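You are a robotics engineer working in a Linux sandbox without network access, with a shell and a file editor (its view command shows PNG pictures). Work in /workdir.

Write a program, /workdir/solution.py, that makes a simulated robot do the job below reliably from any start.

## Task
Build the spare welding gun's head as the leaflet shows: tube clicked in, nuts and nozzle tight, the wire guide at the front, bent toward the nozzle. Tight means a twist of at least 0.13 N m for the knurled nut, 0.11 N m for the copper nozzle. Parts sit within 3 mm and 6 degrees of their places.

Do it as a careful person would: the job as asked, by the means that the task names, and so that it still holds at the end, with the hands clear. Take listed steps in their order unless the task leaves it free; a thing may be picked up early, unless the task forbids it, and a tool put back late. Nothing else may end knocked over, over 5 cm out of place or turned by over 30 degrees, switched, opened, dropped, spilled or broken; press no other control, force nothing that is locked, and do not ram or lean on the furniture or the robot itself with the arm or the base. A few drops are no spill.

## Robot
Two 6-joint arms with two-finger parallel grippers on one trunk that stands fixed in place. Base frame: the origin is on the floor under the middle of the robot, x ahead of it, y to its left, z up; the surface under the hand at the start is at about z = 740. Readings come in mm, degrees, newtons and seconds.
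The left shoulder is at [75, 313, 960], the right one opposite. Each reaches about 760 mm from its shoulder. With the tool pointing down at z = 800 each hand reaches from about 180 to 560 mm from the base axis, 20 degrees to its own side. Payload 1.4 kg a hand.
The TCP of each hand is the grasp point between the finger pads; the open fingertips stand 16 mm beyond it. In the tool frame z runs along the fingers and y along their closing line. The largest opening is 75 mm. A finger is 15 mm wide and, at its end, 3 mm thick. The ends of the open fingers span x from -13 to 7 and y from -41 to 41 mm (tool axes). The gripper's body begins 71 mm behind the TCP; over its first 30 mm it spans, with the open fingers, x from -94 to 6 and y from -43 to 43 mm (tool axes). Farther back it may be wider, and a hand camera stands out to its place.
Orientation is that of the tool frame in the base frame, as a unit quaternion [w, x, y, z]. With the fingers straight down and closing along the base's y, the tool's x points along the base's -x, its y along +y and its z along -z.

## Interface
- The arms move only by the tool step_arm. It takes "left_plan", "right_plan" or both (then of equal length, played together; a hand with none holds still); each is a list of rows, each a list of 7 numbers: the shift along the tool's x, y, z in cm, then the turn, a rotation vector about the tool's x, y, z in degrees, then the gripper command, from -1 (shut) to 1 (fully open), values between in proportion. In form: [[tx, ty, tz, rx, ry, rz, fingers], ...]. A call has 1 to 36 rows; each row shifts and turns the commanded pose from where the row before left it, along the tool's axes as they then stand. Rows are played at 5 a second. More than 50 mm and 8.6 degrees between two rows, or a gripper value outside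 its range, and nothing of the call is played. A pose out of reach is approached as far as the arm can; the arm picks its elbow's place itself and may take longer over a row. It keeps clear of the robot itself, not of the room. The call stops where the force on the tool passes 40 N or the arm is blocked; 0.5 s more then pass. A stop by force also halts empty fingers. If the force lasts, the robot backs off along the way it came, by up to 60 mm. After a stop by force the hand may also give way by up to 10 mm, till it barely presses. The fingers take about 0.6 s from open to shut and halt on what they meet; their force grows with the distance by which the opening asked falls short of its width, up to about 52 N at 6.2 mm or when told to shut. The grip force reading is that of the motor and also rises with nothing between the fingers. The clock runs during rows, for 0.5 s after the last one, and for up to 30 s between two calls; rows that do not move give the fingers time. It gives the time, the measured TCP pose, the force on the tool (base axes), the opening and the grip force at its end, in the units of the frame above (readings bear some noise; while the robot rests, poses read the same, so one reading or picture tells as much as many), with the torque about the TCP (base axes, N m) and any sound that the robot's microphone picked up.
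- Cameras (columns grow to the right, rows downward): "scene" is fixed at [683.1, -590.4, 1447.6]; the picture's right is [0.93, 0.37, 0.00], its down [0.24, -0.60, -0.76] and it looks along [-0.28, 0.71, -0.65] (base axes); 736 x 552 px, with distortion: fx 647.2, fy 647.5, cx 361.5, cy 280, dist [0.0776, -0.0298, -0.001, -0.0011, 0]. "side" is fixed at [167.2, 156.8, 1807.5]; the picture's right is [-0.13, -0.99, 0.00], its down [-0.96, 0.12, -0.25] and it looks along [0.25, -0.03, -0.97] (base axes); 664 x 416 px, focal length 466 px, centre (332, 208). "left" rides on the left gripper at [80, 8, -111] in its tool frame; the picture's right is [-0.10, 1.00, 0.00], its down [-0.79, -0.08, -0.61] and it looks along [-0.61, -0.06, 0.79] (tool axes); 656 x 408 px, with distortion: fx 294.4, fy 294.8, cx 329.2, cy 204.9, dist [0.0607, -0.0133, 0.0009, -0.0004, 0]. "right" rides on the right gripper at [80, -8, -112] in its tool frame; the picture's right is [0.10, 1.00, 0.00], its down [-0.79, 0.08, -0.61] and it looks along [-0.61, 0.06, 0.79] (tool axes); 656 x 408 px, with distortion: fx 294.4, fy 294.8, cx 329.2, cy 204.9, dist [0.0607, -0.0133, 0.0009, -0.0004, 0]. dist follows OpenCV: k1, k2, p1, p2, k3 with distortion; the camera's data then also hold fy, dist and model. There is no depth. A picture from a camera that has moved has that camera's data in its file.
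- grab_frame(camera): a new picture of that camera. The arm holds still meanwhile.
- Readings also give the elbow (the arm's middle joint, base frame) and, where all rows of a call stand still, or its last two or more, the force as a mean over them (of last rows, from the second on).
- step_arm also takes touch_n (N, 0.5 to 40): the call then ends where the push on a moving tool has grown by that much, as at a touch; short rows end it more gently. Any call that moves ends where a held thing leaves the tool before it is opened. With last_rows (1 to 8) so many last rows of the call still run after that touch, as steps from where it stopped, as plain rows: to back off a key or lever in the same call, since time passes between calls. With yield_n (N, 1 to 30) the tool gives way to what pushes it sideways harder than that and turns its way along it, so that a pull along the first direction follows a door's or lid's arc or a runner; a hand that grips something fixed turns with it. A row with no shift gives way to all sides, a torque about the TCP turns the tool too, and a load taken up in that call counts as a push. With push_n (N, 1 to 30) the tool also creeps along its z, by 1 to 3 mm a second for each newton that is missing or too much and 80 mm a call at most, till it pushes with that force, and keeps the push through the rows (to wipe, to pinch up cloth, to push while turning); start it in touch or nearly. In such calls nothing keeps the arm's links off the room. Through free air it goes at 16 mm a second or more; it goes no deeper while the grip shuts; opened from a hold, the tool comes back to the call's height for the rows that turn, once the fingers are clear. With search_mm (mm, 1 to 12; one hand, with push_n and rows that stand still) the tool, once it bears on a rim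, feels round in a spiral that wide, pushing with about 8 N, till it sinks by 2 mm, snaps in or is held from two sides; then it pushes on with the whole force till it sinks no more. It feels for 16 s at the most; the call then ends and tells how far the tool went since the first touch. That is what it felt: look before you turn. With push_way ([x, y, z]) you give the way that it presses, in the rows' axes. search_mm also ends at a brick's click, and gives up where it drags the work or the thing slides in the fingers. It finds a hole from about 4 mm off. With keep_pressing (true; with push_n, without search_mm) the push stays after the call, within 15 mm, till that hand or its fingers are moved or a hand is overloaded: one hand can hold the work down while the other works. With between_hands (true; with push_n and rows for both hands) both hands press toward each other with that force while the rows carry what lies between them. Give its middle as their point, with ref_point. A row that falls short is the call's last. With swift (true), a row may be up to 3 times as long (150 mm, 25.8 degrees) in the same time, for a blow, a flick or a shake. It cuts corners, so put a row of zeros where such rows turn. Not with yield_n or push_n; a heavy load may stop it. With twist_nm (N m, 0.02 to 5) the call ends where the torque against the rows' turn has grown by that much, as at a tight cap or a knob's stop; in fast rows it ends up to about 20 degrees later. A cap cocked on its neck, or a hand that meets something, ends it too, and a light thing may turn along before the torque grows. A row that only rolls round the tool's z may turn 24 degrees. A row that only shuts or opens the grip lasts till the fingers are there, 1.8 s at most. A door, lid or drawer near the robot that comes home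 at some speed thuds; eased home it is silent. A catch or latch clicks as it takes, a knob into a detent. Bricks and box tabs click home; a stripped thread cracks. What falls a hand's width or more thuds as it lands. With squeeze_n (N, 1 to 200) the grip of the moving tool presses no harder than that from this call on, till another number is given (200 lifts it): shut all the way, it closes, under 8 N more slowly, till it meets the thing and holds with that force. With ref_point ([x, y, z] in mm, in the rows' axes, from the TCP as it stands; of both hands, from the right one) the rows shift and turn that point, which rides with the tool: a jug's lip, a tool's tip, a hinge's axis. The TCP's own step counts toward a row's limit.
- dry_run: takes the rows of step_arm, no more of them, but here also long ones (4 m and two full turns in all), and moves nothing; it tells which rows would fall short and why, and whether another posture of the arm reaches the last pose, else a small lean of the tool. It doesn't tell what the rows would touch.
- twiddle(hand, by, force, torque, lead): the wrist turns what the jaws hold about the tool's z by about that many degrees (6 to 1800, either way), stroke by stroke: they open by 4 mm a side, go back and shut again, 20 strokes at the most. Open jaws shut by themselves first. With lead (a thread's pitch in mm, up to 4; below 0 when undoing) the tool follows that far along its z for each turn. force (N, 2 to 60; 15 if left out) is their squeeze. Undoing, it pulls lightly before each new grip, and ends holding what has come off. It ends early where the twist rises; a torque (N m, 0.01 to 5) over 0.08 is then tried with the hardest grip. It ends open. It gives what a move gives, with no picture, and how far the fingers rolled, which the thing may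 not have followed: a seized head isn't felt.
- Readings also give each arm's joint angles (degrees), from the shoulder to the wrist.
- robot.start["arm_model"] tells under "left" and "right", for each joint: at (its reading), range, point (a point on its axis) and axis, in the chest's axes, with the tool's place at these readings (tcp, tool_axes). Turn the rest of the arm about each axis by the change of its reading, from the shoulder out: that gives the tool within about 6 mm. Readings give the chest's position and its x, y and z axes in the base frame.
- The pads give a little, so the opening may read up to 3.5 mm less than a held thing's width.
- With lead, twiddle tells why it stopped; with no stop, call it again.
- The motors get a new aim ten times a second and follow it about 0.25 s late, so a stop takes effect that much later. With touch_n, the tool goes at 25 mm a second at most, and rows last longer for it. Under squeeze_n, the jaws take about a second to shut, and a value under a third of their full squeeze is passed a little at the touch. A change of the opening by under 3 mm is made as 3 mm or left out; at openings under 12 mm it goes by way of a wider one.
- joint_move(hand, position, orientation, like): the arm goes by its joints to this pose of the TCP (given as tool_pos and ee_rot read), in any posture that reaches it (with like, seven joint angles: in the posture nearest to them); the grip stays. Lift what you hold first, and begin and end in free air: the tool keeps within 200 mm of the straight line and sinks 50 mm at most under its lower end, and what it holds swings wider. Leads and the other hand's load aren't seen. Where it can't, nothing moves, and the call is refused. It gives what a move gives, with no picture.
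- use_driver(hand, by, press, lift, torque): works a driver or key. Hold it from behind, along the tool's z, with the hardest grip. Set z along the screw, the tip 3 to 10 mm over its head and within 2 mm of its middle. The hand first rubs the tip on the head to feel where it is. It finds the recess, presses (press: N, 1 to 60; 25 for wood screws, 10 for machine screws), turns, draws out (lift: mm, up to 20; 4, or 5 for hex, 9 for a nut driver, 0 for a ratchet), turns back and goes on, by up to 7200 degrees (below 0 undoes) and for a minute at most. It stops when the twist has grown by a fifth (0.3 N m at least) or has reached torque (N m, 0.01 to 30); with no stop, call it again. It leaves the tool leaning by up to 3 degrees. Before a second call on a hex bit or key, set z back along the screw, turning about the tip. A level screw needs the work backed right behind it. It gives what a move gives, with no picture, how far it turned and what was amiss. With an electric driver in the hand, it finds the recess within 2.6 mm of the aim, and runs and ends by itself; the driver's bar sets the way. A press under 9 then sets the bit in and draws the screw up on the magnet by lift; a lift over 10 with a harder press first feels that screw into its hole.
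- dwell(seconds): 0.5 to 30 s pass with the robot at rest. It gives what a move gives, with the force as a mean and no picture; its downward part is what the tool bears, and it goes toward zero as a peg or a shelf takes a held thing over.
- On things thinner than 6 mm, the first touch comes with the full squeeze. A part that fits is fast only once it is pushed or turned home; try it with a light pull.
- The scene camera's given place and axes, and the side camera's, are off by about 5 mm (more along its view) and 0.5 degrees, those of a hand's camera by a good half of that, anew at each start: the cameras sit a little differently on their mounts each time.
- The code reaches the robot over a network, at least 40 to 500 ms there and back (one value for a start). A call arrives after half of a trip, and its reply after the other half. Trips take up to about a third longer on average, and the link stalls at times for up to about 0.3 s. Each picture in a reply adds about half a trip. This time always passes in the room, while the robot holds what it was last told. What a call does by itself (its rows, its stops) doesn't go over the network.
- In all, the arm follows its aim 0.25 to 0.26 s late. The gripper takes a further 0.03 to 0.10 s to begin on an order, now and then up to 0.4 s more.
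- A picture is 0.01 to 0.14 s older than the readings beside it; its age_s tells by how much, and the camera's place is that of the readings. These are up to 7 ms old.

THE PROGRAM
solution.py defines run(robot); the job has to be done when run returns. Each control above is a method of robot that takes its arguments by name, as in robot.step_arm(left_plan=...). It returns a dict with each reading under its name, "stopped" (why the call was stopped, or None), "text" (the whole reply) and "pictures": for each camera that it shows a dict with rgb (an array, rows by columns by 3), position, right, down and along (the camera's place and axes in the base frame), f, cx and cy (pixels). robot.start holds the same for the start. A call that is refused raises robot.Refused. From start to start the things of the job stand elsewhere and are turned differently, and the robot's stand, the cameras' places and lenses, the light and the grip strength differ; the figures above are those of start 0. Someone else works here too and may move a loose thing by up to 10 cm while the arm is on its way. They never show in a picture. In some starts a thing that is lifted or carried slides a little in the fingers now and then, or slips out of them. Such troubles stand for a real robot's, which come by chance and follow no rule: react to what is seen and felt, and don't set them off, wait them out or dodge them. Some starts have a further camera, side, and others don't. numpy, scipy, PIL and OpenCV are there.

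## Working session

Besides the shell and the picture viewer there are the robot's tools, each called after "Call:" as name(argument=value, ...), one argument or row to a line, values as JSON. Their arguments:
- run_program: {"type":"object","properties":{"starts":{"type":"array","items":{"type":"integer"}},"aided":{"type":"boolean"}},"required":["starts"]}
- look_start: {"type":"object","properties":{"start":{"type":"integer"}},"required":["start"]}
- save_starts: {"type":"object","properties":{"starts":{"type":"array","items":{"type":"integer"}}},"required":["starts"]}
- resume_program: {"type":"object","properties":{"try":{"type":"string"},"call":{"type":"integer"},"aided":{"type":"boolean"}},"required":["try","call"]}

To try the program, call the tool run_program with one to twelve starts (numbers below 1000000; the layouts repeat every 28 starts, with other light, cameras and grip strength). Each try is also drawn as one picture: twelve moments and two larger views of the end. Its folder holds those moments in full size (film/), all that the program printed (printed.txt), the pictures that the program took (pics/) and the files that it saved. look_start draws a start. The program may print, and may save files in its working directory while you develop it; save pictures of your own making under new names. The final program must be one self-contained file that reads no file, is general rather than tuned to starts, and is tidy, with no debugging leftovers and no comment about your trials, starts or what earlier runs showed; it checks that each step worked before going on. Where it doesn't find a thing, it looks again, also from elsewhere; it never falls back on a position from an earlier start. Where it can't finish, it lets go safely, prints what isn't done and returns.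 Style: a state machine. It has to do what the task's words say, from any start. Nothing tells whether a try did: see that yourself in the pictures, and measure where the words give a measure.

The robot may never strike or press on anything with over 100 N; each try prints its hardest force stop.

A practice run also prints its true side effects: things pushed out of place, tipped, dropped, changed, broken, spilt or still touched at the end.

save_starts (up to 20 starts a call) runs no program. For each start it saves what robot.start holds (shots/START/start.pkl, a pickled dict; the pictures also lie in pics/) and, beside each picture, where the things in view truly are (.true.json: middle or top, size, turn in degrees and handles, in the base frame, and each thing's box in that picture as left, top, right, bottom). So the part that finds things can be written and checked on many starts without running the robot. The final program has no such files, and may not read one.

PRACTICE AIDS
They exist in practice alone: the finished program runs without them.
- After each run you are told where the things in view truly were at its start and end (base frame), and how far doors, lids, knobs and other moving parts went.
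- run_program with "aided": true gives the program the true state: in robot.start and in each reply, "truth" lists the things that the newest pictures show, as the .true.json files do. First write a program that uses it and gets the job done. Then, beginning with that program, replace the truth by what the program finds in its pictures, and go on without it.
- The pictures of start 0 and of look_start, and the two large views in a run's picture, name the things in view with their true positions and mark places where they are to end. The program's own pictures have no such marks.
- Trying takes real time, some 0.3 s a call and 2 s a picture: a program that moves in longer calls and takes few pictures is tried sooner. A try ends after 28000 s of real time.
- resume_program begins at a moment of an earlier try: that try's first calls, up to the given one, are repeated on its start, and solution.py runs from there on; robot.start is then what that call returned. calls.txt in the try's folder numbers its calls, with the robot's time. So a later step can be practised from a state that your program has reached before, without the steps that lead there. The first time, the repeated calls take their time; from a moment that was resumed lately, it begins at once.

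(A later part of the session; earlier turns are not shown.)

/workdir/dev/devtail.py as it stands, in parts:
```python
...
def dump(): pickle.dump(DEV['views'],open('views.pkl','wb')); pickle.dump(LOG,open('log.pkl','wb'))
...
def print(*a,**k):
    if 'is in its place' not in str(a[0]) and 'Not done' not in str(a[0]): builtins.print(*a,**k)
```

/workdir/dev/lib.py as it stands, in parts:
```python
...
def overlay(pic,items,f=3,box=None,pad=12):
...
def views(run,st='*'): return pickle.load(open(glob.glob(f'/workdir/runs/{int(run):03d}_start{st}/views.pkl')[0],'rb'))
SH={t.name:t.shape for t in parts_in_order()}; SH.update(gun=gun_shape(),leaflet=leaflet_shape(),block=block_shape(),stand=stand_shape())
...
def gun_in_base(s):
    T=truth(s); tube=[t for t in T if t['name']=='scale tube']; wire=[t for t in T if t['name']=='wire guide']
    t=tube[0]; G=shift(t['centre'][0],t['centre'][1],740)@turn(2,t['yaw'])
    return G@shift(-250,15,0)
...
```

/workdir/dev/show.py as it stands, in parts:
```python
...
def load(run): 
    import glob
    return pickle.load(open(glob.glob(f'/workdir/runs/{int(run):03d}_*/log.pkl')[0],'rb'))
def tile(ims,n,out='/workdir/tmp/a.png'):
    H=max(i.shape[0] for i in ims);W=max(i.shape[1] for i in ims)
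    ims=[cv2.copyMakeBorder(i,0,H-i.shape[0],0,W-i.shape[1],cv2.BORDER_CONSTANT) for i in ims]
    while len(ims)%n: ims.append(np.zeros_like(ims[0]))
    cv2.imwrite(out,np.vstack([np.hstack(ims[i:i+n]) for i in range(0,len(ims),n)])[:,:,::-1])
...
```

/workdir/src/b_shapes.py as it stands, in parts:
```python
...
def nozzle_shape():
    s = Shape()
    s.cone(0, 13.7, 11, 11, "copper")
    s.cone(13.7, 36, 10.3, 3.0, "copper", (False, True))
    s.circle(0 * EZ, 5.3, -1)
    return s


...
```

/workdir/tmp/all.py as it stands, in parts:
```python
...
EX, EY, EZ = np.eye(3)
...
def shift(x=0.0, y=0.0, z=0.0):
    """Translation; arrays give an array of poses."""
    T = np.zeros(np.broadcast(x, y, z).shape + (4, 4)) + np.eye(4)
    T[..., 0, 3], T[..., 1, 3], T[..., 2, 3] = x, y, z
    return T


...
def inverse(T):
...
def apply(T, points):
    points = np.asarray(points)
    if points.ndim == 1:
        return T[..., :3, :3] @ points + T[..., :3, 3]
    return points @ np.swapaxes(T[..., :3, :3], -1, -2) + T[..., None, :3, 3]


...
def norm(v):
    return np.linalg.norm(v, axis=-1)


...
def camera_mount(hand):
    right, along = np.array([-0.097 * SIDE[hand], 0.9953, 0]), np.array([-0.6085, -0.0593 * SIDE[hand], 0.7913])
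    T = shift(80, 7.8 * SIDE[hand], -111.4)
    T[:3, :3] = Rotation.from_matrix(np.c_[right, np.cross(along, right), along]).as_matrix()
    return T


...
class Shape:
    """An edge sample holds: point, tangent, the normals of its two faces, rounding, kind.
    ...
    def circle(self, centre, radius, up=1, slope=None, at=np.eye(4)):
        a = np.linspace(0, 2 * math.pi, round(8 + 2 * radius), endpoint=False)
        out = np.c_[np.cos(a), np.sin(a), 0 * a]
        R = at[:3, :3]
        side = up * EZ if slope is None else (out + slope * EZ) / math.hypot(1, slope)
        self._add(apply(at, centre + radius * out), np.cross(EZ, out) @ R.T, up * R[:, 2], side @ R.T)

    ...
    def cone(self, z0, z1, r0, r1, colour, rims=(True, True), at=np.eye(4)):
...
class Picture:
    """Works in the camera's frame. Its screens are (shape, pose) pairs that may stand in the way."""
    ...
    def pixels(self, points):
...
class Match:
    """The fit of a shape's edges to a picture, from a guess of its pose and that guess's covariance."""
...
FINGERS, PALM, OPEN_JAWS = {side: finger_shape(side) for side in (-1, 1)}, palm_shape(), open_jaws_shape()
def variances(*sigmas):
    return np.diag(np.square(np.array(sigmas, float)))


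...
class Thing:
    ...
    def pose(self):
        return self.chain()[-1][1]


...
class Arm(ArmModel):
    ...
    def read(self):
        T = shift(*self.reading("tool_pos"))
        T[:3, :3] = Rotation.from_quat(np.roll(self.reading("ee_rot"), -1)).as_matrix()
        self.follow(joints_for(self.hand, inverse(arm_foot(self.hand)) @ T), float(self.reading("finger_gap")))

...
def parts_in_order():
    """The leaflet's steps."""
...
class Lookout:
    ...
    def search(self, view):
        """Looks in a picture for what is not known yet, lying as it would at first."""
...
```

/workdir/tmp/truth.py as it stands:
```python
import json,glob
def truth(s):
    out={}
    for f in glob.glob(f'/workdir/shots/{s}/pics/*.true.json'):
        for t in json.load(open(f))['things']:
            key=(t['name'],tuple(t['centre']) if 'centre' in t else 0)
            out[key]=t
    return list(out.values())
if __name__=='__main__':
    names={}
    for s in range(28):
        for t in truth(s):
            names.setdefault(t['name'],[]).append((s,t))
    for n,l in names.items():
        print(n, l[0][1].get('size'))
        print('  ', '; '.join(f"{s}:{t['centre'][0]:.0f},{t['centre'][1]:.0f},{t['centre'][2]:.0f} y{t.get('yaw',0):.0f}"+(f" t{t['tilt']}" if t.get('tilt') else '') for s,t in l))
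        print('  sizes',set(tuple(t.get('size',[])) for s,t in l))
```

View /workdir/tmp/a.png

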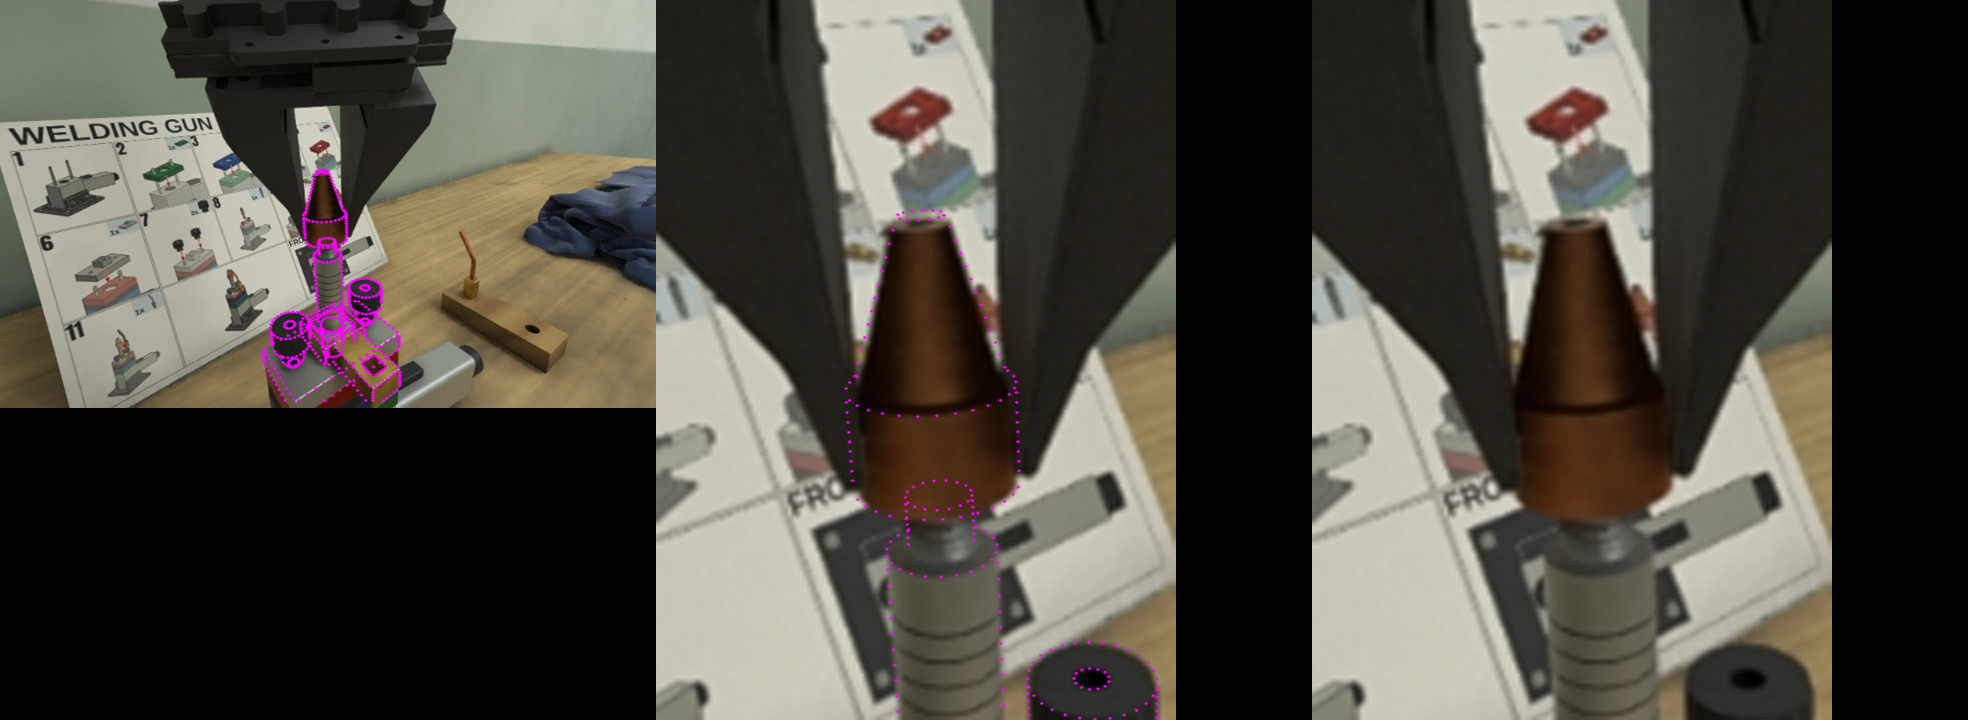

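```bash
cd /workdir/dev; cat > z1.py <<'E'
from lib import *
V=views(43,11)
for i in list(range(152,162))+list(range(184,192)):
    v=V[i]
    for f in v['fits']:
        if f[0] in('copper nozzle',): print(i,v['call'],f[0],f[2],'q%.2f'%f[3],f[6],f[7], 'cam',f[1][:3,3], 'axis',f[1][:3,2], 'gap',v['readings']['left_finger_gap'])
E
python z1.py; sed -n 1,20p ../runs/043_start11/printed.txt; tail -30 ../runs/043_start11/trace.txt | cut -c1-200
```

```text
152 481 copper nozzle True q0.82 87 [-0.5  -1.39  0.53 -0.3   0.33 -0.22] cam [ -3.15 -64.46 168.14] axis [ 0.05  0.96 -0.27] gap 39.8
153 484 copper nozzle True q0.80 88 [-0.22  0.11  0.11 -0.06  0.51 -0.04] cam [ -1.34 -35.91 166.91] axis [ 0.06  0.96 -0.29] gap 39.8
154 492 copper nozzle True q0.82 53 [-1.28 -1.75  3.45  1.74 -1.08  0.13] cam [  0.4  -18.67 156.06] axis [ 0.06  0.95 -0.31] gap 19.2
155 494 copper nozzle True q0.78 54 [-0.52 -0.96  0.77  1.41 -1.1   0.03] cam [  0.26 -18.5  155.62] axis [ 0.06  0.95 -0.32] gap 19.2
156 496 copper nozzle True q0.78 54 [-0.34 -0.39  0.36  0.92 -0.47  0.03] cam [  0.38 -18.56 155.62] axis [ 0.06  0.95 -0.32] gap 19.2
157 498 copper nozzle True q0.80 51 [ 0.1   0.28 -0.24  0.06  0.28 -0.  ] cam [  0.38 -18.83 156.29] axis [ 0.05  0.95 -0.3 ] gap 19.2
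158 501 copper nozzle True q0.78 53 [-0.15 -0.28  0.33  0.55 -0.41  0.01] cam [  0.31 -18.57 155.69] axis [ 0.06  0.95 -0.31] gap 19.2
159 504 copper nozzle True q0.78 54 [-0.04 -0.27  0.23  0.35 -0.6  -0.01] cam [  0.22 -18.53 155.61] axis [ 0.06  0.95 -0.32] gap 19.4
160 507 copper nozzle True q0.82 52 [ 0.09 -0.03 -0.1  -0.38 -0.19 -0.01] cam [  0.2  -18.7  155.84] axis [ 0.06  0.95 -0.31] gap 19.4
161 510 copper nozzle True q0.81 52 [-0.02 -0.23  0.15  0.05 -0.41 -0.01] cam [  0.17 -18.59 155.58] axis [ 0.06  0.95 -0.31] gap 19.4
184 578 copper nozzle True q0.80 89 [ 1.92  4.14 -0.17  0.65 -0.35  0.  ] cam [ -5.95 -45.35 191.76] axis [ 0.06  0.94 -0.35] gap 40.3
185 581 copper nozzle True q0.82 87 [-0.2   0.87 -0.08  0.12 -0.3   0.02] cam [  1.74 -31.31 178.18] axis [ 0.05  0.94 -0.34] gap 40.3
186 589 copper nozzle True q0.79 57 [ 4.36 -0.1   2.52 -0.19  0.61  0.03] cam [  0.2  -18.94 155.17] axis [ 0.05  0.93 -0.35] gap 20.2
187 591 copper nozzle True q0.76 57 [ 1.5  -0.09  0.99  0.27  1.19  0.07] cam [  0.19 -18.7  154.76] axis [ 0.05  0.93 -0.36] gap 20.2
188 593 copper nozzle True q0.76 56 [-1.48  0.12 -1.37  0.21 -1.44 -0.05] cam [  0.09 -19.67 157.49] axis [ 0.06  0.94 -0.33] gap 20.2
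189 595 copper nozzle True q0.78 57 [-0.46 -0.13 -0.29 -0.21 -0.74  0.01] cam [  0.29 -19.55 157.05] axis [ 0.05  0.94 -0.33] gap 20.2
190 597 copper nozzle True q0.78 55 [-0.91 -0.03 -0.48 -0.01 -0.34 -0.01] cam [  0.26 -19.6  157.81] axis [ 0.05  0.94 -0.33] gap 20.2
191 600 copper nozzle True q0.79 55 [-0.78 -0.03 -0.45  0.05 -0.27 -0.01] cam [  0.28 -19.68 158.14] axis [ 0.05  0.94 -0.33] gap 20.2
[433] Trouble in fit: the guide arm does not go on.
[566] Trouble in fit: the copper nozzle does not go on.
[689] Trouble in fit: the copper nozzle does not go on.
[810] Trouble in fit: the copper nozzle does not go on.
[903] Trouble in fit: the copper nozzle does not go on.
end: calls 911 t=1245.1 real=2724 todo 2
  [863] hover  off [-0.3 0.2 2.7] rot [0.2 0.2 0.0] lead [0.5 0.6 1.2] F [3.2 -0.9 1.4] v287 copp q0.79 c0.87 n54 [553.0, 65.0, 962.0] yaw -142.0 tilt 1 z [944.0, 980.0]
  [865] hover  off [-1.8 -0.7 2.7] rot [-0.2 0.2 0.0] lead [1.3 1.3 2.1] F [2.5 -1.2 0.0] v288 copp q0.75 c0.87 n54 [552.0, 67.0, 962.0] yaw -142.0 tilt 2 z [944.0, 980.0]
  [866] land   off [-1.2 -0.7 2.1] rot [0.2 -0.1 0.1] lead [1.1 1.4 -5.0] F [2.2 -0.5 3.0] 
  [868] hover  off [0.4 -1.1 4.9] rot [-0.1 -0.1 0.2] lead [1.0 1.3 -0.0] F [1.1 -0.5 1.5] v289 copp q0.77 c0.86 n55 [551.0, 65.0, 964.0] yaw -142.0 tilt 1 z [946.0, 983.0]
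  [869] land   off [1.0 -0.6 2.4] rot [0.6 -0.4 0.2] lead [1.2 1.0 -7.5] F [2.5 -1.2 3.0] 
  [871] hover  off [1.4 -0.0 2.9] rot [-0.0 -0.1 0.1] lead [1.5 0.6 2.1] F [2.7 -0.2 1.9] v290 copp q0.78 c0.86 n54 [553.0, 64.0, 962.0] yaw -142.0 tilt 1 z [944.0, 980.0]
  [872] land   off [1.6 0.2 2.5] rot [0.5 -0.4 0.2] lead [2.1 0.7 -5.5] F [2.7 -0.9 2.6] 
  [874] hover  off [-2.2 1.7 5.4] rot [0.1 -0.1 0.1] lead [1.5 0.3 -0.6] F [-1.3 1.1 -0.7] v291 copp q0.78 c0.86 n54 [554.0, 67.0, 965.0] yaw -142.0 tilt 1 z [946.0, 983.0]
  [875] land   off [-1.5 1.5 2.4] rot [0.5 -0.3 0.1] lead [1.0 0.8 -7.9] F [1.6 0.3 4.0] 
  [877] hover  off [-0.2 -1.7 2.8] rot [-0.2 0.1 0.2] lead [1.4 0.4 2.0] F [3.1 -1.0 2.5] v292 copp q0.77 c0.87 n54 [551.0, 65.0, 962.0] yaw -142.0 tilt 2 z [943.0, 980.0]
  [878] land   off [0.5 -1.8 2.6] rot [0.6 -0.2 0.0] lead [0.9 0.1 -5.5] F [1.1 0.4 3.3] 
  [880] hover  off [0.6 0.7 3.4] rot [-0.0 0.1 -0.1] lead [1.1 0.8 0.8] F [8.3 -3.6 1.5] v293 copp q0.75 c0.86 n54 [554.0, 64.0, 962.0] yaw -142.0 tilt 2 z [944.0, 981.0]
  [882] hover  off [1.4 1.6 3.8] rot [0.2 -0.0 -0.0] lead [0.8 1.2 1.3] F [3.4 -1.4 1.6] v294 copp q0.78 c0.86 n54 [554.0, 64.0, 963.0] yaw -142.0 tilt 2 z [944.0, 981.0]
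  [883] land   off [1.9 2.6 2.5] rot [1.1 -0.4 0.0] lead [0.8 0.5 -6.3] F [2.8 -1.7 3.3] 
  [885] hover  off [-1.6 -0.1 2.9] rot [0.0 0.0 -0.1] lead [0.8 0.9 2.0] F [2.5 -1.1 1.8] v295 copp q0.75 c0.86 n54 [553.0, 66.0, 962.0] yaw -142.0 tilt 2 z [943.0, 980.0]
  [886] land   off [-1.7 -0.0 2.3] rot [0.8 -0.3 0.0] lead [0.3 0.4 -5.4] F [-1.8 0.9 0.3] 
  [888] hover  off [1.6 -0.7 5.0] rot [0.1 -0.1 0.0] lead [0.8 0.4 -0.6] F [2.8 -0.2 0.0] v296 copp q0.75 c0.88 n54 [552.0, 63.0, 964.0] yaw -142.0 tilt 2 z [946.0, 983.0]
  [889] land   off [2.1 -1.0 2.1] rot [0.8 -0.4 -0.1] lead [1.2 0.4 -7.2] F [1.6 -0.1 3.4] 
  [891] hover  off [-1.9 2.4 3.3] rot [-0.2 0.1 0.0] lead [2.8 0.0 1.5] F [4.9 -2.7 2.2] v297 copp q0.81 c0.86 n55 [555.0, 67.0, 962.0] yaw -142.0 tilt 2 z [944.0, 981.0]
  [893] hover  off [-0.5 1.5 2.8] rot [-0.1 0.1 -0.0] lead [1.4 1.1 2.5] F [2.3 -0.8 1.1] v298 copp q0.76 c0.86 n54 [554.0, 65.0, 962.0] yaw -142.0 tilt 2 z [943.0, 980.0]
  [894] land   off [-0.2 1.7 2.7] rot [0.4 -0.2 -0.1] lead [2.0 1.1 -5.2] F [4.4 -2.2 3.9] 
  [896] hover  off [-1.1 -1.7 2.8] rot [-0.2 -0.0 0.1] lead [2.2 0.5 2.8] F [-0.4 0.9 0.7] v299 copp q0.78 c0.87 n54 [551.0, 66.0, 962.0] yaw -142.0 tilt 2 z [943.0, 980.0]
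  [897] land   off [-0.7 -1.8 2.9] rot [0.7 -0.2 0.1] lead [2.0 -0.2 -5.5] F [2.5 -1.2 3.4] 
  [899] hover  off [2.2 0.4 6.1] rot [0.2 -0.1 0.1] lead [2.0 -0.1 -1.5] F [6.4 -2.5 1.7] v300 copp q0.78 c0.87 n55 [553.0, 63.0, 965.0] yaw -142.0 tilt 2 z [946.0, 983.0]
  [900] land   off [4.3 0.9 2.2] rot [0.9 -0.4 -0.1] lead [0.4 0.5 -7.8] F [2.8 -0.3 4.3] 
  [902] hover  off [-1.9 1.0 2.9] rot [-0.1 0.0 -0.0] lead [1.8 0.3 2.2] F [9.2 -2.9 3.7] v301 copp q0.75 c0.86 n54 [554.0, 67.0, 962.0] yaw -142.0 tilt 2 z [943.0, 980.0]
  [903] land   off [-1.5 1.0 2.2] rot [0.6 -0.2 0.1] lead [1.7 0.1 -4.8] F [2.1 0.0 2.5] 
[903] TROUBLE the copper nozzle does not go on v301 guid q0.85 c0.80 n127; knur q0.80 c0.95 n81; knur q0.71 c0.99 n80; fron q0.87 c0.87 n76; scal q0.77 c0.77 n69; copp q0.75 c0.86 n54
[903] t=1231 GIVE_UP copper nozzle
[910] t=1241 FINISH copper nozzle
```

```bash
cd /workdir/dev; cat > z2.py <<'E'
from lib import *
import re
rows=[]
for d in sorted(glob.glob('/workdir/runs/04[23]_start*')):
    s=int(d.split('start')[1]); 
    if not os.path.exists(d+'/views.pkl'): continue
    V=pickle.load(open(d+'/views.pkl','rb')); G=gun_in_base(s%28); parts={p.name:p for p in parts_in_order()}
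    ep=None; eps=[]
    for line in open(d+'/trace.txt'):
        m=re.match(r'\[(\d+)\] t=\d+ FIT (.*)',line)
        if m: ep=dict(name=m[2],call=int(m[1]),h=[],land=[]); eps.append(ep); continue
        m=re.match(r'\s+\[(\d+)\] hover\s+off \[(.*?)\] rot \[(.*?)\].*? v(\d+) .*?\[([\d.]+), (-?[\d.]+), ([\d.]+)\] yaw',line)
        if m and ep: ep['h'].append((int(m[4]),np.array(m[2].split(),float),np.array([m[5],m[6],m[7]],float)))
        m=re.match(r'\s+\[(\d+)\] land\s+off \[(.*?)\]',line)
        if m and ep: ep['land'].append(float(m[2].split()[2]))
    for ep in eps:
        if not ep['h']: continue
        p=parts[ep['name']]
        if p.kind in('wire','arm'): continue
        E=[]
        for i,off,c in ep['h']:
            g=apply(inverse(G),c); 
            if p.kind=='nut': g[0]-=26*np.sign(g[0])
            E.append(g[:2]-off[:2])
        e=np.mean(E,0); v=V[ep['h'][0][0]]; a=inverse(G)[:3,:3]@np.array(v['data']['along']); a=a[:2]/norm(a[:2]); 
        fs=[(i,f) for i,w in enumerate(V) if w['call']>ep['call'] and i<=ep['h'][-1][0] for f in w['fits'] if f[0]==ep['name'] and f[1][2,3]<185 and abs(f[1][0,3])<14 and f is w['fits'][-1]]
        f=fs[0][1]; dd=f[1][:3,:3]@f[7][:3]; ray=f[1][:3,3]/norm(f[1][:3,3])
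        prior=norm(f[1][:3,3])-dd@ray
        print(f"{d[-12:]:12s} {ep['name'][:10]:10s} {v['hand'][0]} n{len(E):2d} lands {len(ep['land']):2d} err along {e@a:5.1f} across {np.cross(a,e):5.1f} | first match - prior depth {dd@ray:5.1f} mean match - prior {np.mean([norm(f[1][:3,3]) for _,f in fs])-prior:5.1f} | land {np.round(ep['land'][:5],1)} camtilt {np.degrees(np.arccos(-v['data']['along'][2])):.0f}")
E
python z2.py 2>&1 | sort -k2,2 -s | cut -c1-190
```

```text
/workdir/dev/z2.py:29: DeprecationWarning: Arrays of 2-dimensional vectors are deprecated. Use arrays of 3-dimensional vectors instead. (deprecated in NumPy 2.0)
s/042_start1 collimator r n 6 lands  3 err along   0.5 across   0.0 | first match - prior depth   0.9 mean match - prior   1.0 | land [-0.1 -0.6 -6. ] camtilt 91
/042_start22 collimator l n 5 lands  2 err along   0.3 across   0.5 | first match - prior depth  -0.7 mean match - prior  -0.8 | land [ 0.  -4.3] camtilt 68
s/042_start4 collimator l n 1 lands  1 err along   0.9 across   0.6 | first match - prior depth   3.5 mean match - prior   3.5 | land [-4.9] camtilt 37
s/042_start7 collimator l n 2 lands  1 err along   1.1 across   0.7 | first match - prior depth   1.3 mean match - prior   1.3 | land [-6.4] camtilt 68
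s/043_start1 collimator r n 3 lands  2 err along  -0.1 across   0.7 | first match - prior depth   0.4 mean match - prior   0.4 | land [ 0.3 -3.6] camtilt 89
/043_start11 collimator l n 2 lands  1 err along   0.5 across  -0.4 | first match - prior depth   0.3 mean match - prior   0.3 | land [-5.3] camtilt 62
/043_start15 collimator l n 3 lands  1 err along  -0.1 across   0.1 | first match - prior depth   1.1 mean match - prior   1.1 | land [-5.9] camtilt 70
s/043_start2 collimator l n 3 lands  1 err along   0.4 across   0.2 | first match - prior depth   0.2 mean match - prior   0.2 | land [-4.1] camtilt 62
/043_start22 collimator l n 9 lands  7 err along   0.5 across   0.3 | first match - prior depth  -1.5 mean match - prior  -1.5 | land [-0.3 -0.3  0.4  0.4  0.6] camtilt 71
s/043_start4 collimator l n 4 lands  1 err along   0.4 across   0.3 | first match - prior depth   2.0 mean match - prior   1.9 | land [-3.2] camtilt 38
s/043_start5 collimator l n15 lands  7 err along   1.0 across   0.1 | first match - prior depth   0.7 mean match - prior   0.8 | land [0.8 0.4 0.6 0.9 0.8] camtilt 80
s/043_start9 collimator l n 7 lands  4 err along   1.1 across   0.4 | first match - prior depth   1.3 mean match - prior   1.2 | land [-0.   0.1  0.7 -4.2] camtilt 81
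s/042_start7 copper noz r n 5 lands  3 err along   1.1 across  -0.4 | first match - prior depth  -2.5 mean match - prior  -2.1 | land [-1.3 -0.9 -4.9] camtilt 127
s/043_start1 copper noz r n 8 lands  3 err along   2.2 across  -0.6 | first match - prior depth  -1.9 mean match - prior  -1.6 | land [ 0.5  0.3 -3. ] camtilt 74
/043_start11 copper noz l n28 lands 18 err along   5.2 across   0.2 | first match - prior depth  -3.4 mean match - prior  -3.6 | land [1.9 1.4 1.8 1.8 1.7] camtilt 69
/043_start11 copper noz l n41 lands 18 err along   3.9 across   0.1 | first match - prior depth  -5.0 mean match - prior  -4.0 | land [1.1 0.9 1.1 2.  1.1] camtilt 66
/043_start11 copper noz l n39 lands 18 err along   2.7 across   0.0 | first match - prior depth   0.0 mean match - prior  -2.2 | land [0.4 1.  0.7 1.2 1.6] camtilt 66
/043_start11 copper noz l n25 lands 18 err along   4.5 across   0.1 | first match - prior depth  -0.9 mean match - prior  -4.9 | land [-0.2  1.3  1.5  1.7  1.5] camtilt 66
/043_start15 copper noz l n31 lands 18 err along   2.0 across  -0.3 | first match - prior depth  -2.4 mean match - prior  -2.5 | land [1.  0.7 1.8 1.4 1.4] camtilt 60
/043_start15 copper noz l n42 lands 18 err along   2.1 across  -0.5 | first match - prior depth  -2.2 mean match - prior  -2.1 | land [0.9 0.9 0.9 0.9 0.3] camtilt 59
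/043_start15 copper noz l n27 lands 18 err along   2.6 across  -0.2 | first match - prior depth  -1.6 mean match - prior  -1.6 | land [1.2 1.6 1.7 1.7 1.4] camtilt 59
/043_start15 copper noz l n37 lands 18 err along   2.6 across  -0.1 | first match - prior depth  -1.6 mean match - prior  -1.3 | land [2.3 2.4 2.4 2.1 2.2] camtilt 59
s/043_start2 copper noz l n 7 lands  5 err along   1.8 across   0.6 | first match - prior depth  -1.7 mean match - prior  -1.8 | land [-0.3  0.3  0.7  0.1 -3.2] camtilt 71
/043_start22 copper noz l n 4 lands  1 err along   1.8 across  -0.2 | first match - prior depth  -2.4 mean match - prior  -2.7 | land [-3.] camtilt 67
s/043_start4 copper noz l n 7 lands  4 err along   2.0 across   0.0 | first match - prior depth  -1.7 mean match - prior  -1.7 | land [ 0.8  1.1  1.  -3. ] camtilt 65
s/043_start5 copper noz l n27 lands 18 err along   3.2 across  -0.7 | first match - prior depth  -1.8 mean match - prior  -1.7 | land [-0.6 -0.4 -1.5 -2.1 -0.7] camtilt 117
s/043_start5 copper noz l n26 lands 16 err along   3.2 across  -0.7 | first match - prior depth  -1.0 mean match - prior  -0.8 | land [-0.5 -1.  -0.7 -1.1 -1. ] camtilt 117
s/042_start7 cover glas l n 3 lands  1 err along   0.3 across   0.5 | first match - prior depth  -0.9 mean match - prior  -0.9 | land [-4.1] camtilt 69
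s/043_start1 cover glas l n 3 lands  1 err along  -0.1 across  -0.2 | first match - prior depth  -0.0 mean match - prior   0.0 | land [-3.6] camtilt 84
/043_start11 cover glas l n 4 lands  1 err along   0.5 across  -0.4 | first match - prior depth   0.6 mean match - prior   0.6 | land [-4.3] camtilt 66
/043_start15 cover glas l n 3 lands  1 err along   0.1 across   0.7 | first match - prior depth  -0.1 mean match - prior  -0.2 | land [-4.2] camtilt 62
s/043_start2 cover glas l n 2 lands  1 err along   0.7 across   0.3 | first match - prior depth   0.5 mean match - prior   0.5 | land [-3.5] camtilt 63
/043_start22 cover glas l n10 lands  4 err along  -0.7 across  -0.4 | first match - prior depth  -0.9 mean match - prior  -0.9 | land [-0.4 -1.7 -0.3 -3.7] camtilt 27
s/043_start4 cover glas l n 4 lands  1 err along   0.5 across   0.1 | first match - prior depth  -1.8 mean match - prior  -1.7 | land [-3.4] camtilt 48
s/043_start5 cover glas l n 4 lands  1 err along   3.1 across   0.7 | first match - prior depth  11.4 mean match - prior  11.7 | land [-3.9] camtilt 84
s/043_start9 cover glas r n 4 lands  2 err along  -0.9 across  -0.2 | first match - prior depth   1.2 mean match - prior   1.2 | land [-2.3 -4.6] camtilt 20
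s/043_start9 cover glas r n 3 lands  1 err along  -0.8 across  -0.4 | first match - prior depth   0.4 mean match - prior   0.5 | land [-3.9] camtilt 19
s/043_start9 cover glas r n 3 lands  1 err along  -1.0 across  -0.9 | first match - prior depth   0.4 mean match - prior   0.6 | land [-4.9] camtilt 19
s/043_start9 cover glas r n 4 lands  1 err along  -0.8 across  -0.5 | first match - prior depth   0.7 mean match - prior   0.8 | land [-3.8] camtilt 19
s/042_start7 focus lens l n 4 lands  1 err along   0.2 across   0.4 | first match - prior depth   0.1 mean match - prior   0.2 | land [-4.2] camtilt 69
s/043_start1 focus lens r n 3 lands  1 err along   0.4 across   0.3 | first match - prior depth   0.0 mean match - prior   0.5 | land [-4.3] camtilt 80
/043_start11 focus lens l n 2 lands  1 err along   0.3 across  -0.0 | first match - prior depth   0.6 mean match - prior   0.7 | land [-6.4] camtilt 66
/043_start15 focus lens l n 4 lands  2 err along  -1.2 across  -0.3 | first match - prior depth  -1.4 mean match - prior  -1.3 | land [-0.8 -3.2] camtilt 28
s/043_start2 focus lens l n 7 lands  4 err along  -0.1 across  -0.7 | first match - prior depth   0.3 mean match - prior   0.0 | land [-1.2 -2.2 -0.3 -4.3] camtilt 19
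/043_start22 focus lens l n 3 lands  2 err along   0.5 across   0.2 | first match - prior depth   0.5 mean match - prior   0.5 | land [-1.3 -7.4] camtilt 78
s/043_start4 focus lens l n 4 lands  1 err along  -0.2 across   0.3 | first match - prior depth  -1.8 mean match - prior  -1.7 | land [-4.2] camtilt 28
s/043_start5 focus lens r n 1 lands  1 err along  -0.6 across   0.2 | first match - prior depth   1.1 mean match - prior   1.1 | land [-5.8] camtilt 74
s/043_start9 focus lens r n 1 lands  1 err along  -0.4 across  -0.1 | first match - prior depth  -1.4 mean match - prior  -1.4 | land [-3.8] camtilt 63
s/042_start7 front plat l n 2 lands  1 err along   0.1 across   0.2 | first match - prior depth  -1.9 mean match - prior  -1.9 | land [-5.6] camtilt 69
s/043_start1 front plat l n 4 lands  1 err along   0.3 across  -0.2 | first match - prior depth   0.5 mean match - prior   0.6 | land [-4.3] camtilt 68
/043_start11 front plat l n 3 lands  1 err along   0.1 across  -0.4 | first match - prior depth   0.4 mean match - prior   0.5 | land [-3.5] camtilt 66
/043_start15 front plat l n 4 lands  1 err along   0.1 across   0.5 | first match - prior depth  -1.4 mean match - prior  -1.4 | land [-5.5] camtilt 70
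s/043_start2 front plat l n 3 lands  1 err along   0.5 across   0.1 | first match - prior depth  -0.4 mean match - prior  -0.4 | land [-5.4] camtilt 60
/043_start22 front plat l n 2 lands  1 err along  -0.7 across  -0.2 | first match - prior depth  -0.4 mean match - prior  -0.4 | land [-3.8] camtilt 26
s/043_start4 front plat l n 2 lands  1 err along   0.9 across   0.0 | first match - prior depth  -0.4 mean match - prior  -0.4 | land [-5.8] camtilt 57
s/043_start5 front plat l n 3 lands  1 err along  -0.3 across   0.2 | first match - prior depth  -0.7 mean match - prior  -0.7 | land [-7.1] camtilt 80
s/042_start7 knurled nu l n 4 lands  1 err along   1.4 across   0.0 | first match - prior depth   2.8 mean match - prior   2.4 | land [-4.2] camtilt 64
s/042_start7 knurled nu r n12 lands  5 err along   0.7 across  -0.7 | first match - prior depth  -1.1 mean match - prior  -1.2 | land [ 0.1  0.1 -0.3 -0.1 -4. ] camtilt 69
s/043_start1 knurled nu l n 6 lands  2 err along   0.8 across  -0.3 | first match - prior depth  -2.1 mean match - prior  -2.0 | land [-0.4 -4. ] camtilt 67
s/043_start1 knurled nu r n 4 lands  1 err along   0.5 across  -0.1 | first match - prior depth  -0.9 mean match - prior  -1.1 | land [-4.2] camtilt 67
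/043_start11 knurled nu l n 4 lands  1 err along   0.3 across  -0.1 | first match - prior depth  -2.1 mean match - prior  -2.3 | land [-4.7] camtilt 68
/043_start11 knurled nu l n 3 lands  1 err along   0.7 across   0.1 | first match - prior depth  -3.1 mean match - prior  -2.1 | land [-4.5] camtilt 66
/043_start15 knurled nu l n 3 lands  1 err along  -0.2 across  -0.2 | first match - prior depth   0.1 mean match - prior   0.0 | land [-4.8] camtilt 58
/043_start15 knurled nu l n 2 lands  1 err along  -1.0 across   0.0 | first match - prior depth   1.8 mean match - prior   1.3 | land [-2.9] camtilt 18
s/043_start2 knurled nu l n 3 lands  1 err along   0.7 across  -0.2 | first match - prior depth   0.2 mean match - prior   0.2 | land [-3.9] camtilt 62
s/043_start2 knurled nu l n 6 lands  2 err along   0.6 across   0.1 | first match - prior depth  -0.2 mean match - prior  -0.6 | land [-0.9 -4.6] camtilt 61
/043_start22 knurled nu l n13 lands  7 err along  -1.0 across  -0.4 | first match - prior depth   0.2 mean match - prior   0.2 | land [-2.4 -2.3 -1.9 -2.1 -2. ] camtilt 17
/043_start22 knurled nu l n 4 lands  1 err along   1.2 across   0.4 | first match - prior depth  -0.9 mean match - prior  -0.8 | land [-4.7] camtilt 59
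s/043_start4 knurled nu l n 4 lands  1 err along  -0.6 across   0.4 | first match - prior depth   0.6 mean match - prior   0.5 | land [-3.2] camtilt 37
s/043_start4 knurled nu l n 4 lands  1 err along  -0.5 across   0.2 | first match - prior depth   0.0 mean match - prior   0.3 | land [-5.8] camtilt 38
s/043_start5 knurled nu r n 2 lands  1 err along   0.2 across  -0.5 | first match - prior depth  -1.0 mean match - prior  -1.0 | land [-4.1] camtilt 64
s/043_start5 knurled nu r n 6 lands  2 err along  -0.3 across  -0.4 | first match - prior depth  -2.8 mean match - prior  -2.4 | land [-0.5 -4.3] camtilt 60
s/042_start7 scale tube r n 2 lands  1 err along  -0.3 across  -0.7 | first match - prior depth   1.2 mean match - prior   1.2 | land [-5.7] camtilt 68
s/043_start1 scale tube r n 3 lands  1 err along  -0.7 across  -0.8 | first match - prior depth   1.6 mean match - prior   1.8 | land [-6.9] camtilt 74
/043_start11 scale tube r n 1 lands  1 err along  -0.9 across   0.4 | first match - prior depth   1.9 mean match - prior   2.0 | land [-5.6] camtilt 81
/043_start15 scale tube l n 2 lands  1 err along  -0.5 across  -0.8 | first match - prior depth   0.7 mean match - prior   0.7 | land [-3.5] camtilt 71
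s/043_start2 scale tube r n 4 lands  1 err along   0.3 across  -0.7 | first match - prior depth   0.5 mean match - prior   0.6 | land [-3.3] camtilt 74
/043_start22 scale tube l n 4 lands  1 err along   0.0 across   0.0 | first match - prior depth  -0.0 mean match - prior  -0.9 | land [-4.1] camtilt 70
s/043_start4 scale tube l n 3 lands  1 err along  -0.1 across  -0.9 | first match - prior depth  -0.7 mean match - prior  -0.8 | land [-3.] camtilt 64
s/043_start5 scale tube r n 2 lands  1 err along  -1.4 across  -0.4 | first match - prior depth   0.2 mean match - prior   0.9 | land [-3.9] camtilt 63
s/042_start7 seal frame l n10 lands  4 err along   0.8 across   0.2 | first match - prior depth  -0.8 mean match - prior  -0.8 | land [-1.  -1.2 -0.3 -8. ] camtilt 69
s/043_start1 seal frame r n 3 lands  1 err along  -0.1 across   0.0 | first match - prior depth  -0.2 mean match - prior  -0.2 | land [-3.8] camtilt 75
/043_start11 seal frame l n 7 lands  4 err along   0.4 across  -0.0 | first match - prior depth   1.1 mean match - prior   0.9 | land [-0.8 -0.7 -0.5 -5.1] camtilt 66
/043_start15 seal frame l n 3 lands  1 err along  -0.7 across  -0.4 | first match - prior depth  -0.3 mean match - prior  -0.4 | land [-3.4] camtilt 17
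s/043_start2 seal frame l n 3 lands  1 err along   0.7 across   0.6 | first match - prior depth  -0.8 mean match - prior  -0.8 | land [-5.3] camtilt 59
/043_start22 seal frame l n 1 lands  1 err along  -0.4 across   0.2 | first match - prior depth  -1.3 mean match - prior  -1.3 | land [-4.6] camtilt 27
s/043_start4 seal frame l n 2 lands  1 err along   0.7 across   0.4 | first match - prior depth   0.4 mean match - prior   0.4 | land [-3.] camtilt 47
s/043_start5 seal frame r n 2 lands  1 err along  -0.1 across   0.4 | first match - prior depth   2.8 mean match - prior   2.8 | land [-3.2] camtilt 80
s/043_start9 seal frame r n 1 lands  1 err along   0.2 across  -0.3 | first match - prior depth   1.4 mean match - prior   1.4 | land [-4.4] camtilt 67
  print(f"{d[-12:]:12s} {ep['name'][:10]:10s} {v['hand'][0]} n{len(E):2d} lands {len(ep['land']):2d} err along {e@a:5.1f} across {np.cross(a,e):5.1f} | first match - prior depth {dd@ray:5.1f
```

```bash
cd /workdir/dev; cat > z3.py <<'E'
from lib import *
import re
ims=[]
for run,s,err in ((43,1,2.2),(43,11,5.2),(43,15,2.0),(43,2,1.8),(43,22,1.8),(43,4,2.0),(43,5,3.2),(42,7,1.1)):
    d=f'/workdir/runs/{run:03d}_start{s}'; V=views(run,s); on=False
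    for line in open(d+'/trace.txt'):
        if 'FIT copper' in line: on=True
        m=re.search(r'hover.* v(\d+) copp',line)
        if on and m: i=int(m[1])-1; break
    v=V[i]; p=Picture(v['data']); f=[f for f in v['fits'] if f[0]=='copper nozzle'][-1]
    M=f[1].copy(); M[:3,3]*=1+err/norm(M[:3,3])
    c=p.pixels(apply(M,17*EZ)); box=(int(c[0]-32),int(c[1]-48),int(c[0]+32),int(c[1]+48))
    p.rgb=np.clip(255*(p.rgb/200.)**0.7,0,255).astype(np.uint8)
    im=overlay(p,[(SH['copper nozzle'],M)],6,box=box); cv2.putText(im,f'{s}',(2,14),0,.5,(0,255,255),1); ims.append(im)
tile(ims,4)
E
python z3.py
```

```text
(no output)
```

View /workdir/tmp/a.png

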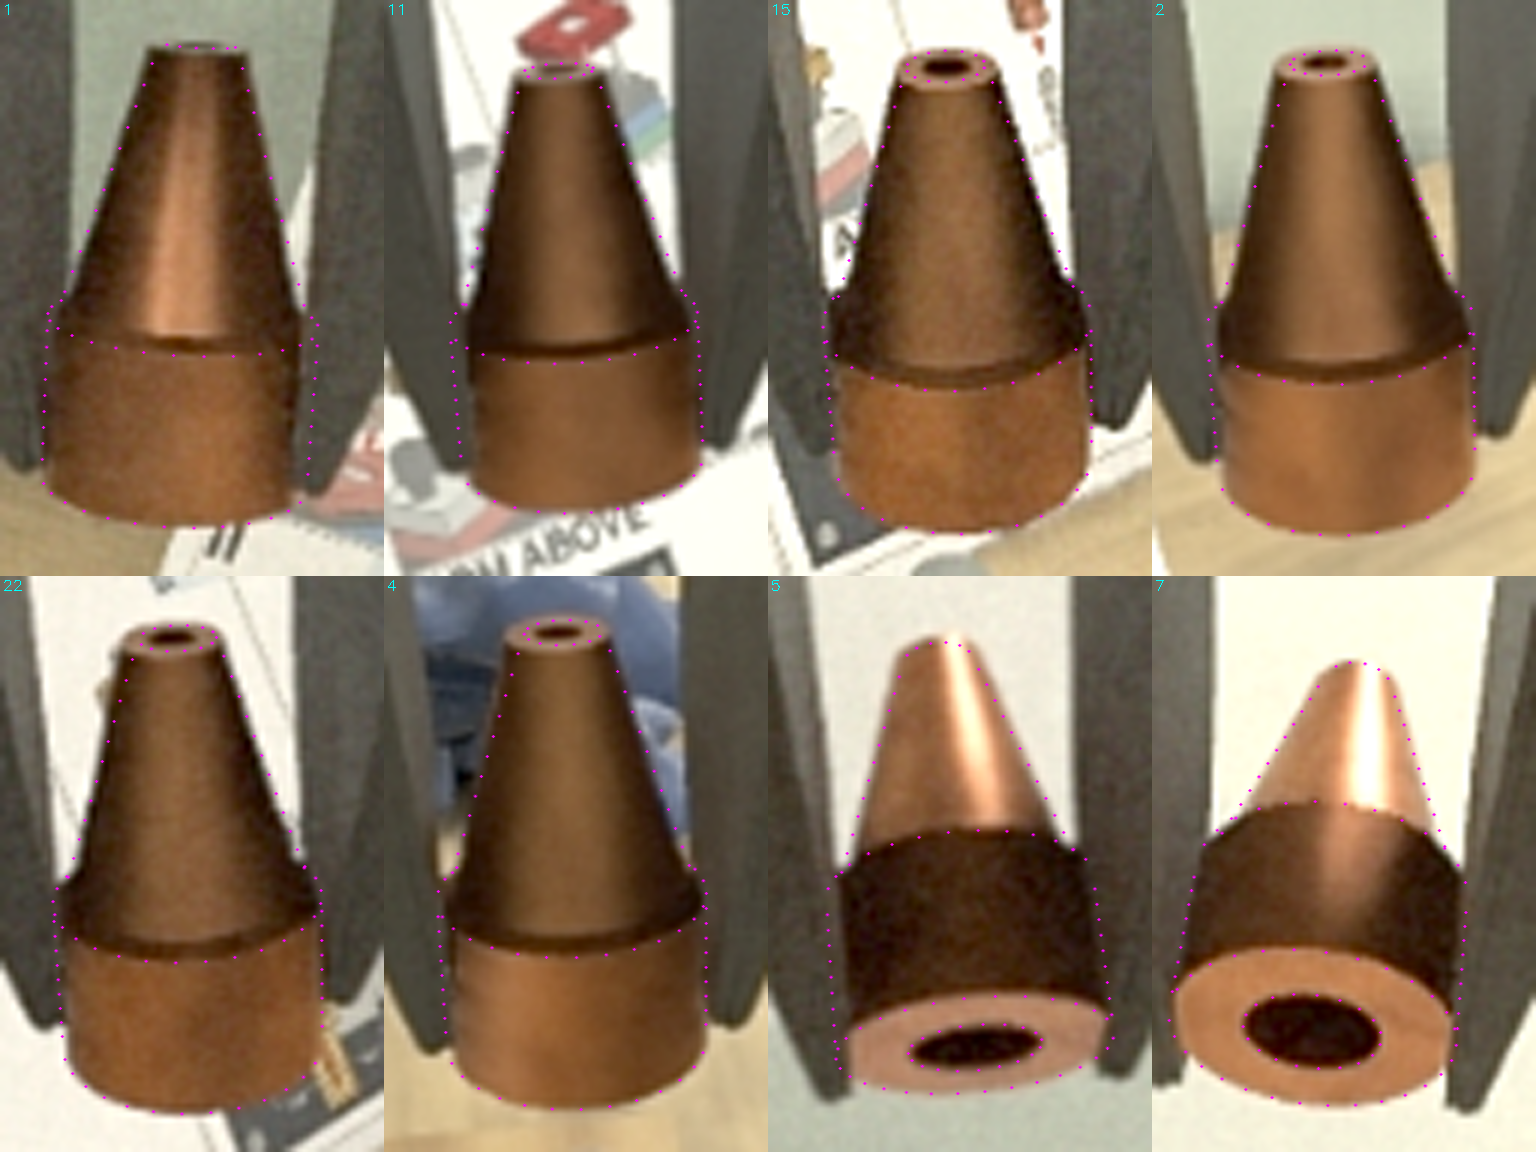

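```bash
cd /workdir/dev; cat > z4.py <<'E'
from lib import *
import re
from scipy.optimize import minimize
data=[]
for run,s,err in ((43,1,2.2),(43,11,5.0),(43,15,2.0),(43,2,1.8),(43,22,1.8),(43,4,2.0),(43,5,3.2),(42,7,1.1)):
    d=f'/workdir/runs/{run:03d}_start{s}'; V=views(run,s); on=False; I=[]
    for line in open(d+'/trace.txt'):
        if 'FIT copper' in line: on=True
        if on and ('TROUBLE' in line or 'CHECK' in line): break
        m=re.search(r'hover.* v(\d+) copp',line)
        if on and m: I.append(int(m[1]))
    Ms=[[f for f in V[i]['fits'] if f[0]=='copper nozzle'][-1][1] for i in I]
    depth=np.mean([norm(M[:3,3]) for M in Ms])+err
    for i,M in list(zip([I[0]-1]+I,Ms[:1]+Ms))[:3]:
        M=M.copy(); M[:3,3]*=depth/norm(M[:3,3]); data.append((s,Picture(V[i]['data']),M,V[i]['hand'],V[i]['readings'][V[i]['hand']+'_finger_gap']))
pickle.dump([(s,M,h,g) for s,p,M,h,g in data],open('/workdir/tmp/noz.pkl','wb'))
def shape(rc,hc,r0,z0,rt,H,hole,top,sides=True):
    s=Shape(); s.cone(0,hc,rc,rc,"copper"); 
    if not sides: s.samples=s.samples[s.samples[:,13]==0]
    s.cone(z0,H,r0,rt,"copper",(False,True)); s.circle(0*EZ,hole,-1)
    if top: s.circle(H*EZ,top)
    return s
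def test(sh,show=False):
    out=[]
    for s,p,M,h,g in data:
        T=inverse(camera_mount(h)); p.screens=[(FINGERS[k],T@shift(y=k*g/2)) for k in (-1,1)]
        m=Match(p,sh,M,variances(3,3,3,2,2,.1)); out.append((s,norm(m.pose[:3,3])-norm(M[:3,3]),m.quality))
    o=np.array(out); per=[o[o[:,0]==s,1].mean() for s in dict.fromkeys(o[:,0])]
    print('depth err',np.round(per,1),'mean %.2f sd %.2f q %.3f'%(o[:,1].mean(),o[:,1].std(),o[:,2].mean())); return o
if __name__=='__main__':
  for a in [(11,13.7,10.3,13.7,3,36,5.3,0),(11,13.7,10.1,13.7,3.9,36,5.3,0),(11,13.7,10,14,4,36,5.3,1.9),(11,14,10,14,4,36,5.3,0),(10.8,14,10,14,4,36,5.3,0),(10.8,13.7,10,14,4,36,5.3,0),(11,13.7,10,14,4,36,5.3,0,False),(10.9,13.7,10,14,4,36,5.3,1.9,False),(11,13.5,10,14,3.8,36,5.3,0,False)]:
    print(a,end=' '); test(shape(*a))
E
python z4.py
```

```text
(11, 13.7, 10.3, 13.7, 3, 36, 5.3, 0) depth err [-2.  -5.2 -1.2 -1.4 -1.7 -2.  -2.8 -0.3] mean -2.08 sd 1.41 q 0.793
(11, 13.7, 10.1, 13.7, 3.9, 36, 5.3, 0) depth err [-0.1 -0.3  0.5  0.1  0.1 -0.  -0.8  0.9] mean 0.05 sd 0.51 q 0.840
(11, 13.7, 10, 14, 4, 36, 5.3, 1.9) depth err [ 0.3 -0.3  0.7 -0.1  0.1  0.1 -0.5  1. ] mean 0.18 sd 0.50 q 0.825
(11, 14, 10, 14, 4, 36, 5.3, 0) depth err [ 0.2 -0.   0.3 -0.1  0.  -0.3 -0.2  1.3] mean 0.15 sd 0.49 q 0.846
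(10.8, 14, 10, 14, 4, 36, 5.3, 0) depth err [-0.2 -0.3 -0.1 -0.6 -0.5 -0.8 -0.4  0.1] mean -0.36 sd 0.32 q 0.845
(10.8, 13.7, 10, 14, 4, 36, 5.3, 0) depth err [-0.1 -0.5  0.3 -0.3 -0.3 -0.5 -0.7 -0.3] mean -0.29 sd 0.36 q 0.843
(11, 13.7, 10, 14, 4, 36, 5.3, 0, False) depth err [ 0.3 -0.2  0.8  0.1  0.3  0.1 -0.6  0.6] mean 0.18 sd 0.44 q 0.841
(10.9, 13.7, 10, 14, 4, 36, 5.3, 1.9, False) depth err [ 0.1 -0.6  0.4 -0.4 -0.2 -0.2 -0.8  0.1] mean -0.19 sd 0.40 q 0.829
(11, 13.5, 10, 14, 3.8, 36, 5.3, 0, False) depth err [-1.  -0.7  0.6 -0.  -0.8 -0.1 -1.3  0. ] mean -0.43 sd 0.64 q 0.831
```

```bash
cd /workdir; cp -r src tmp/src_ctx8; python - <<'E'
p='src/b_shapes.py'; s=open(p).read()
s=s.replace('''    s.cone(0, 13.7, 11, 11, "copper")
    s.cone(13.7, 36, 10.3, 3.0, "copper", (False, True))''','''    s.cone(0, 14, 10.9, 10.9, "copper")
    s.cone(14, 36, 10, 4, "copper", (False, True))''')
open(p,'w').write(s)
E
cd dev; cat > z5.py <<'E'
from lib import *
import re
ims=[]
name=sys.argv[1]; mid=float(sys.argv[2]); W,H,f=int(sys.argv[3]),int(sys.argv[4]),float(sys.argv[5])
for run,s in ((43,1),(43,11),(43,15),(43,2),(43,22),(43,4),(43,5),(42,7)):
    d=f'/workdir/runs/{run:03d}_start{s}'; V=views(run,s); on=False; i=None
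    for line in open(d+'/trace.txt'):
        if 'FIT '+name in line: on=True
        m=re.search(r'hover.* v(\d+) ',line)
        if on and m: i=int(m[1])-int(sys.argv[6]); break
    if i is None: continue
    v=V[i]; p=Picture(v['data']); fs=[f_ for f_ in v['fits'] if f_[0]==name][-1]
    M=fs[1].copy(); h=v['hand']; g=v['readings'][h+'_finger_gap']
    T=inverse(camera_mount(h)); p.screens=[(FINGERS[k],T@shift(y=k*g/2)) for k in (-1,1)]
    c=p.pixels(apply(M,mid*EZ)); box=(max(int(c[0]-W),0),max(int(c[1]-H),0),int(c[0]+W),int(c[1]+H))
    p.rgb=np.clip(255*(p.rgb/200.)**0.6,0,255).astype(np.uint8)
    im=overlay(p,[(SH[name],M)],f,box=box); cv2.putText(im,f'{s} q{fs[3]:.2f}',(2,14),0,.5,(0,255,255),1); ims.append(im)
tile(ims,int(sys.argv[7]) if len(sys.argv)>7 else 4)
E
python z5.py "knurled nut" 10 32 36 6 1
```

```text
(no output)
```

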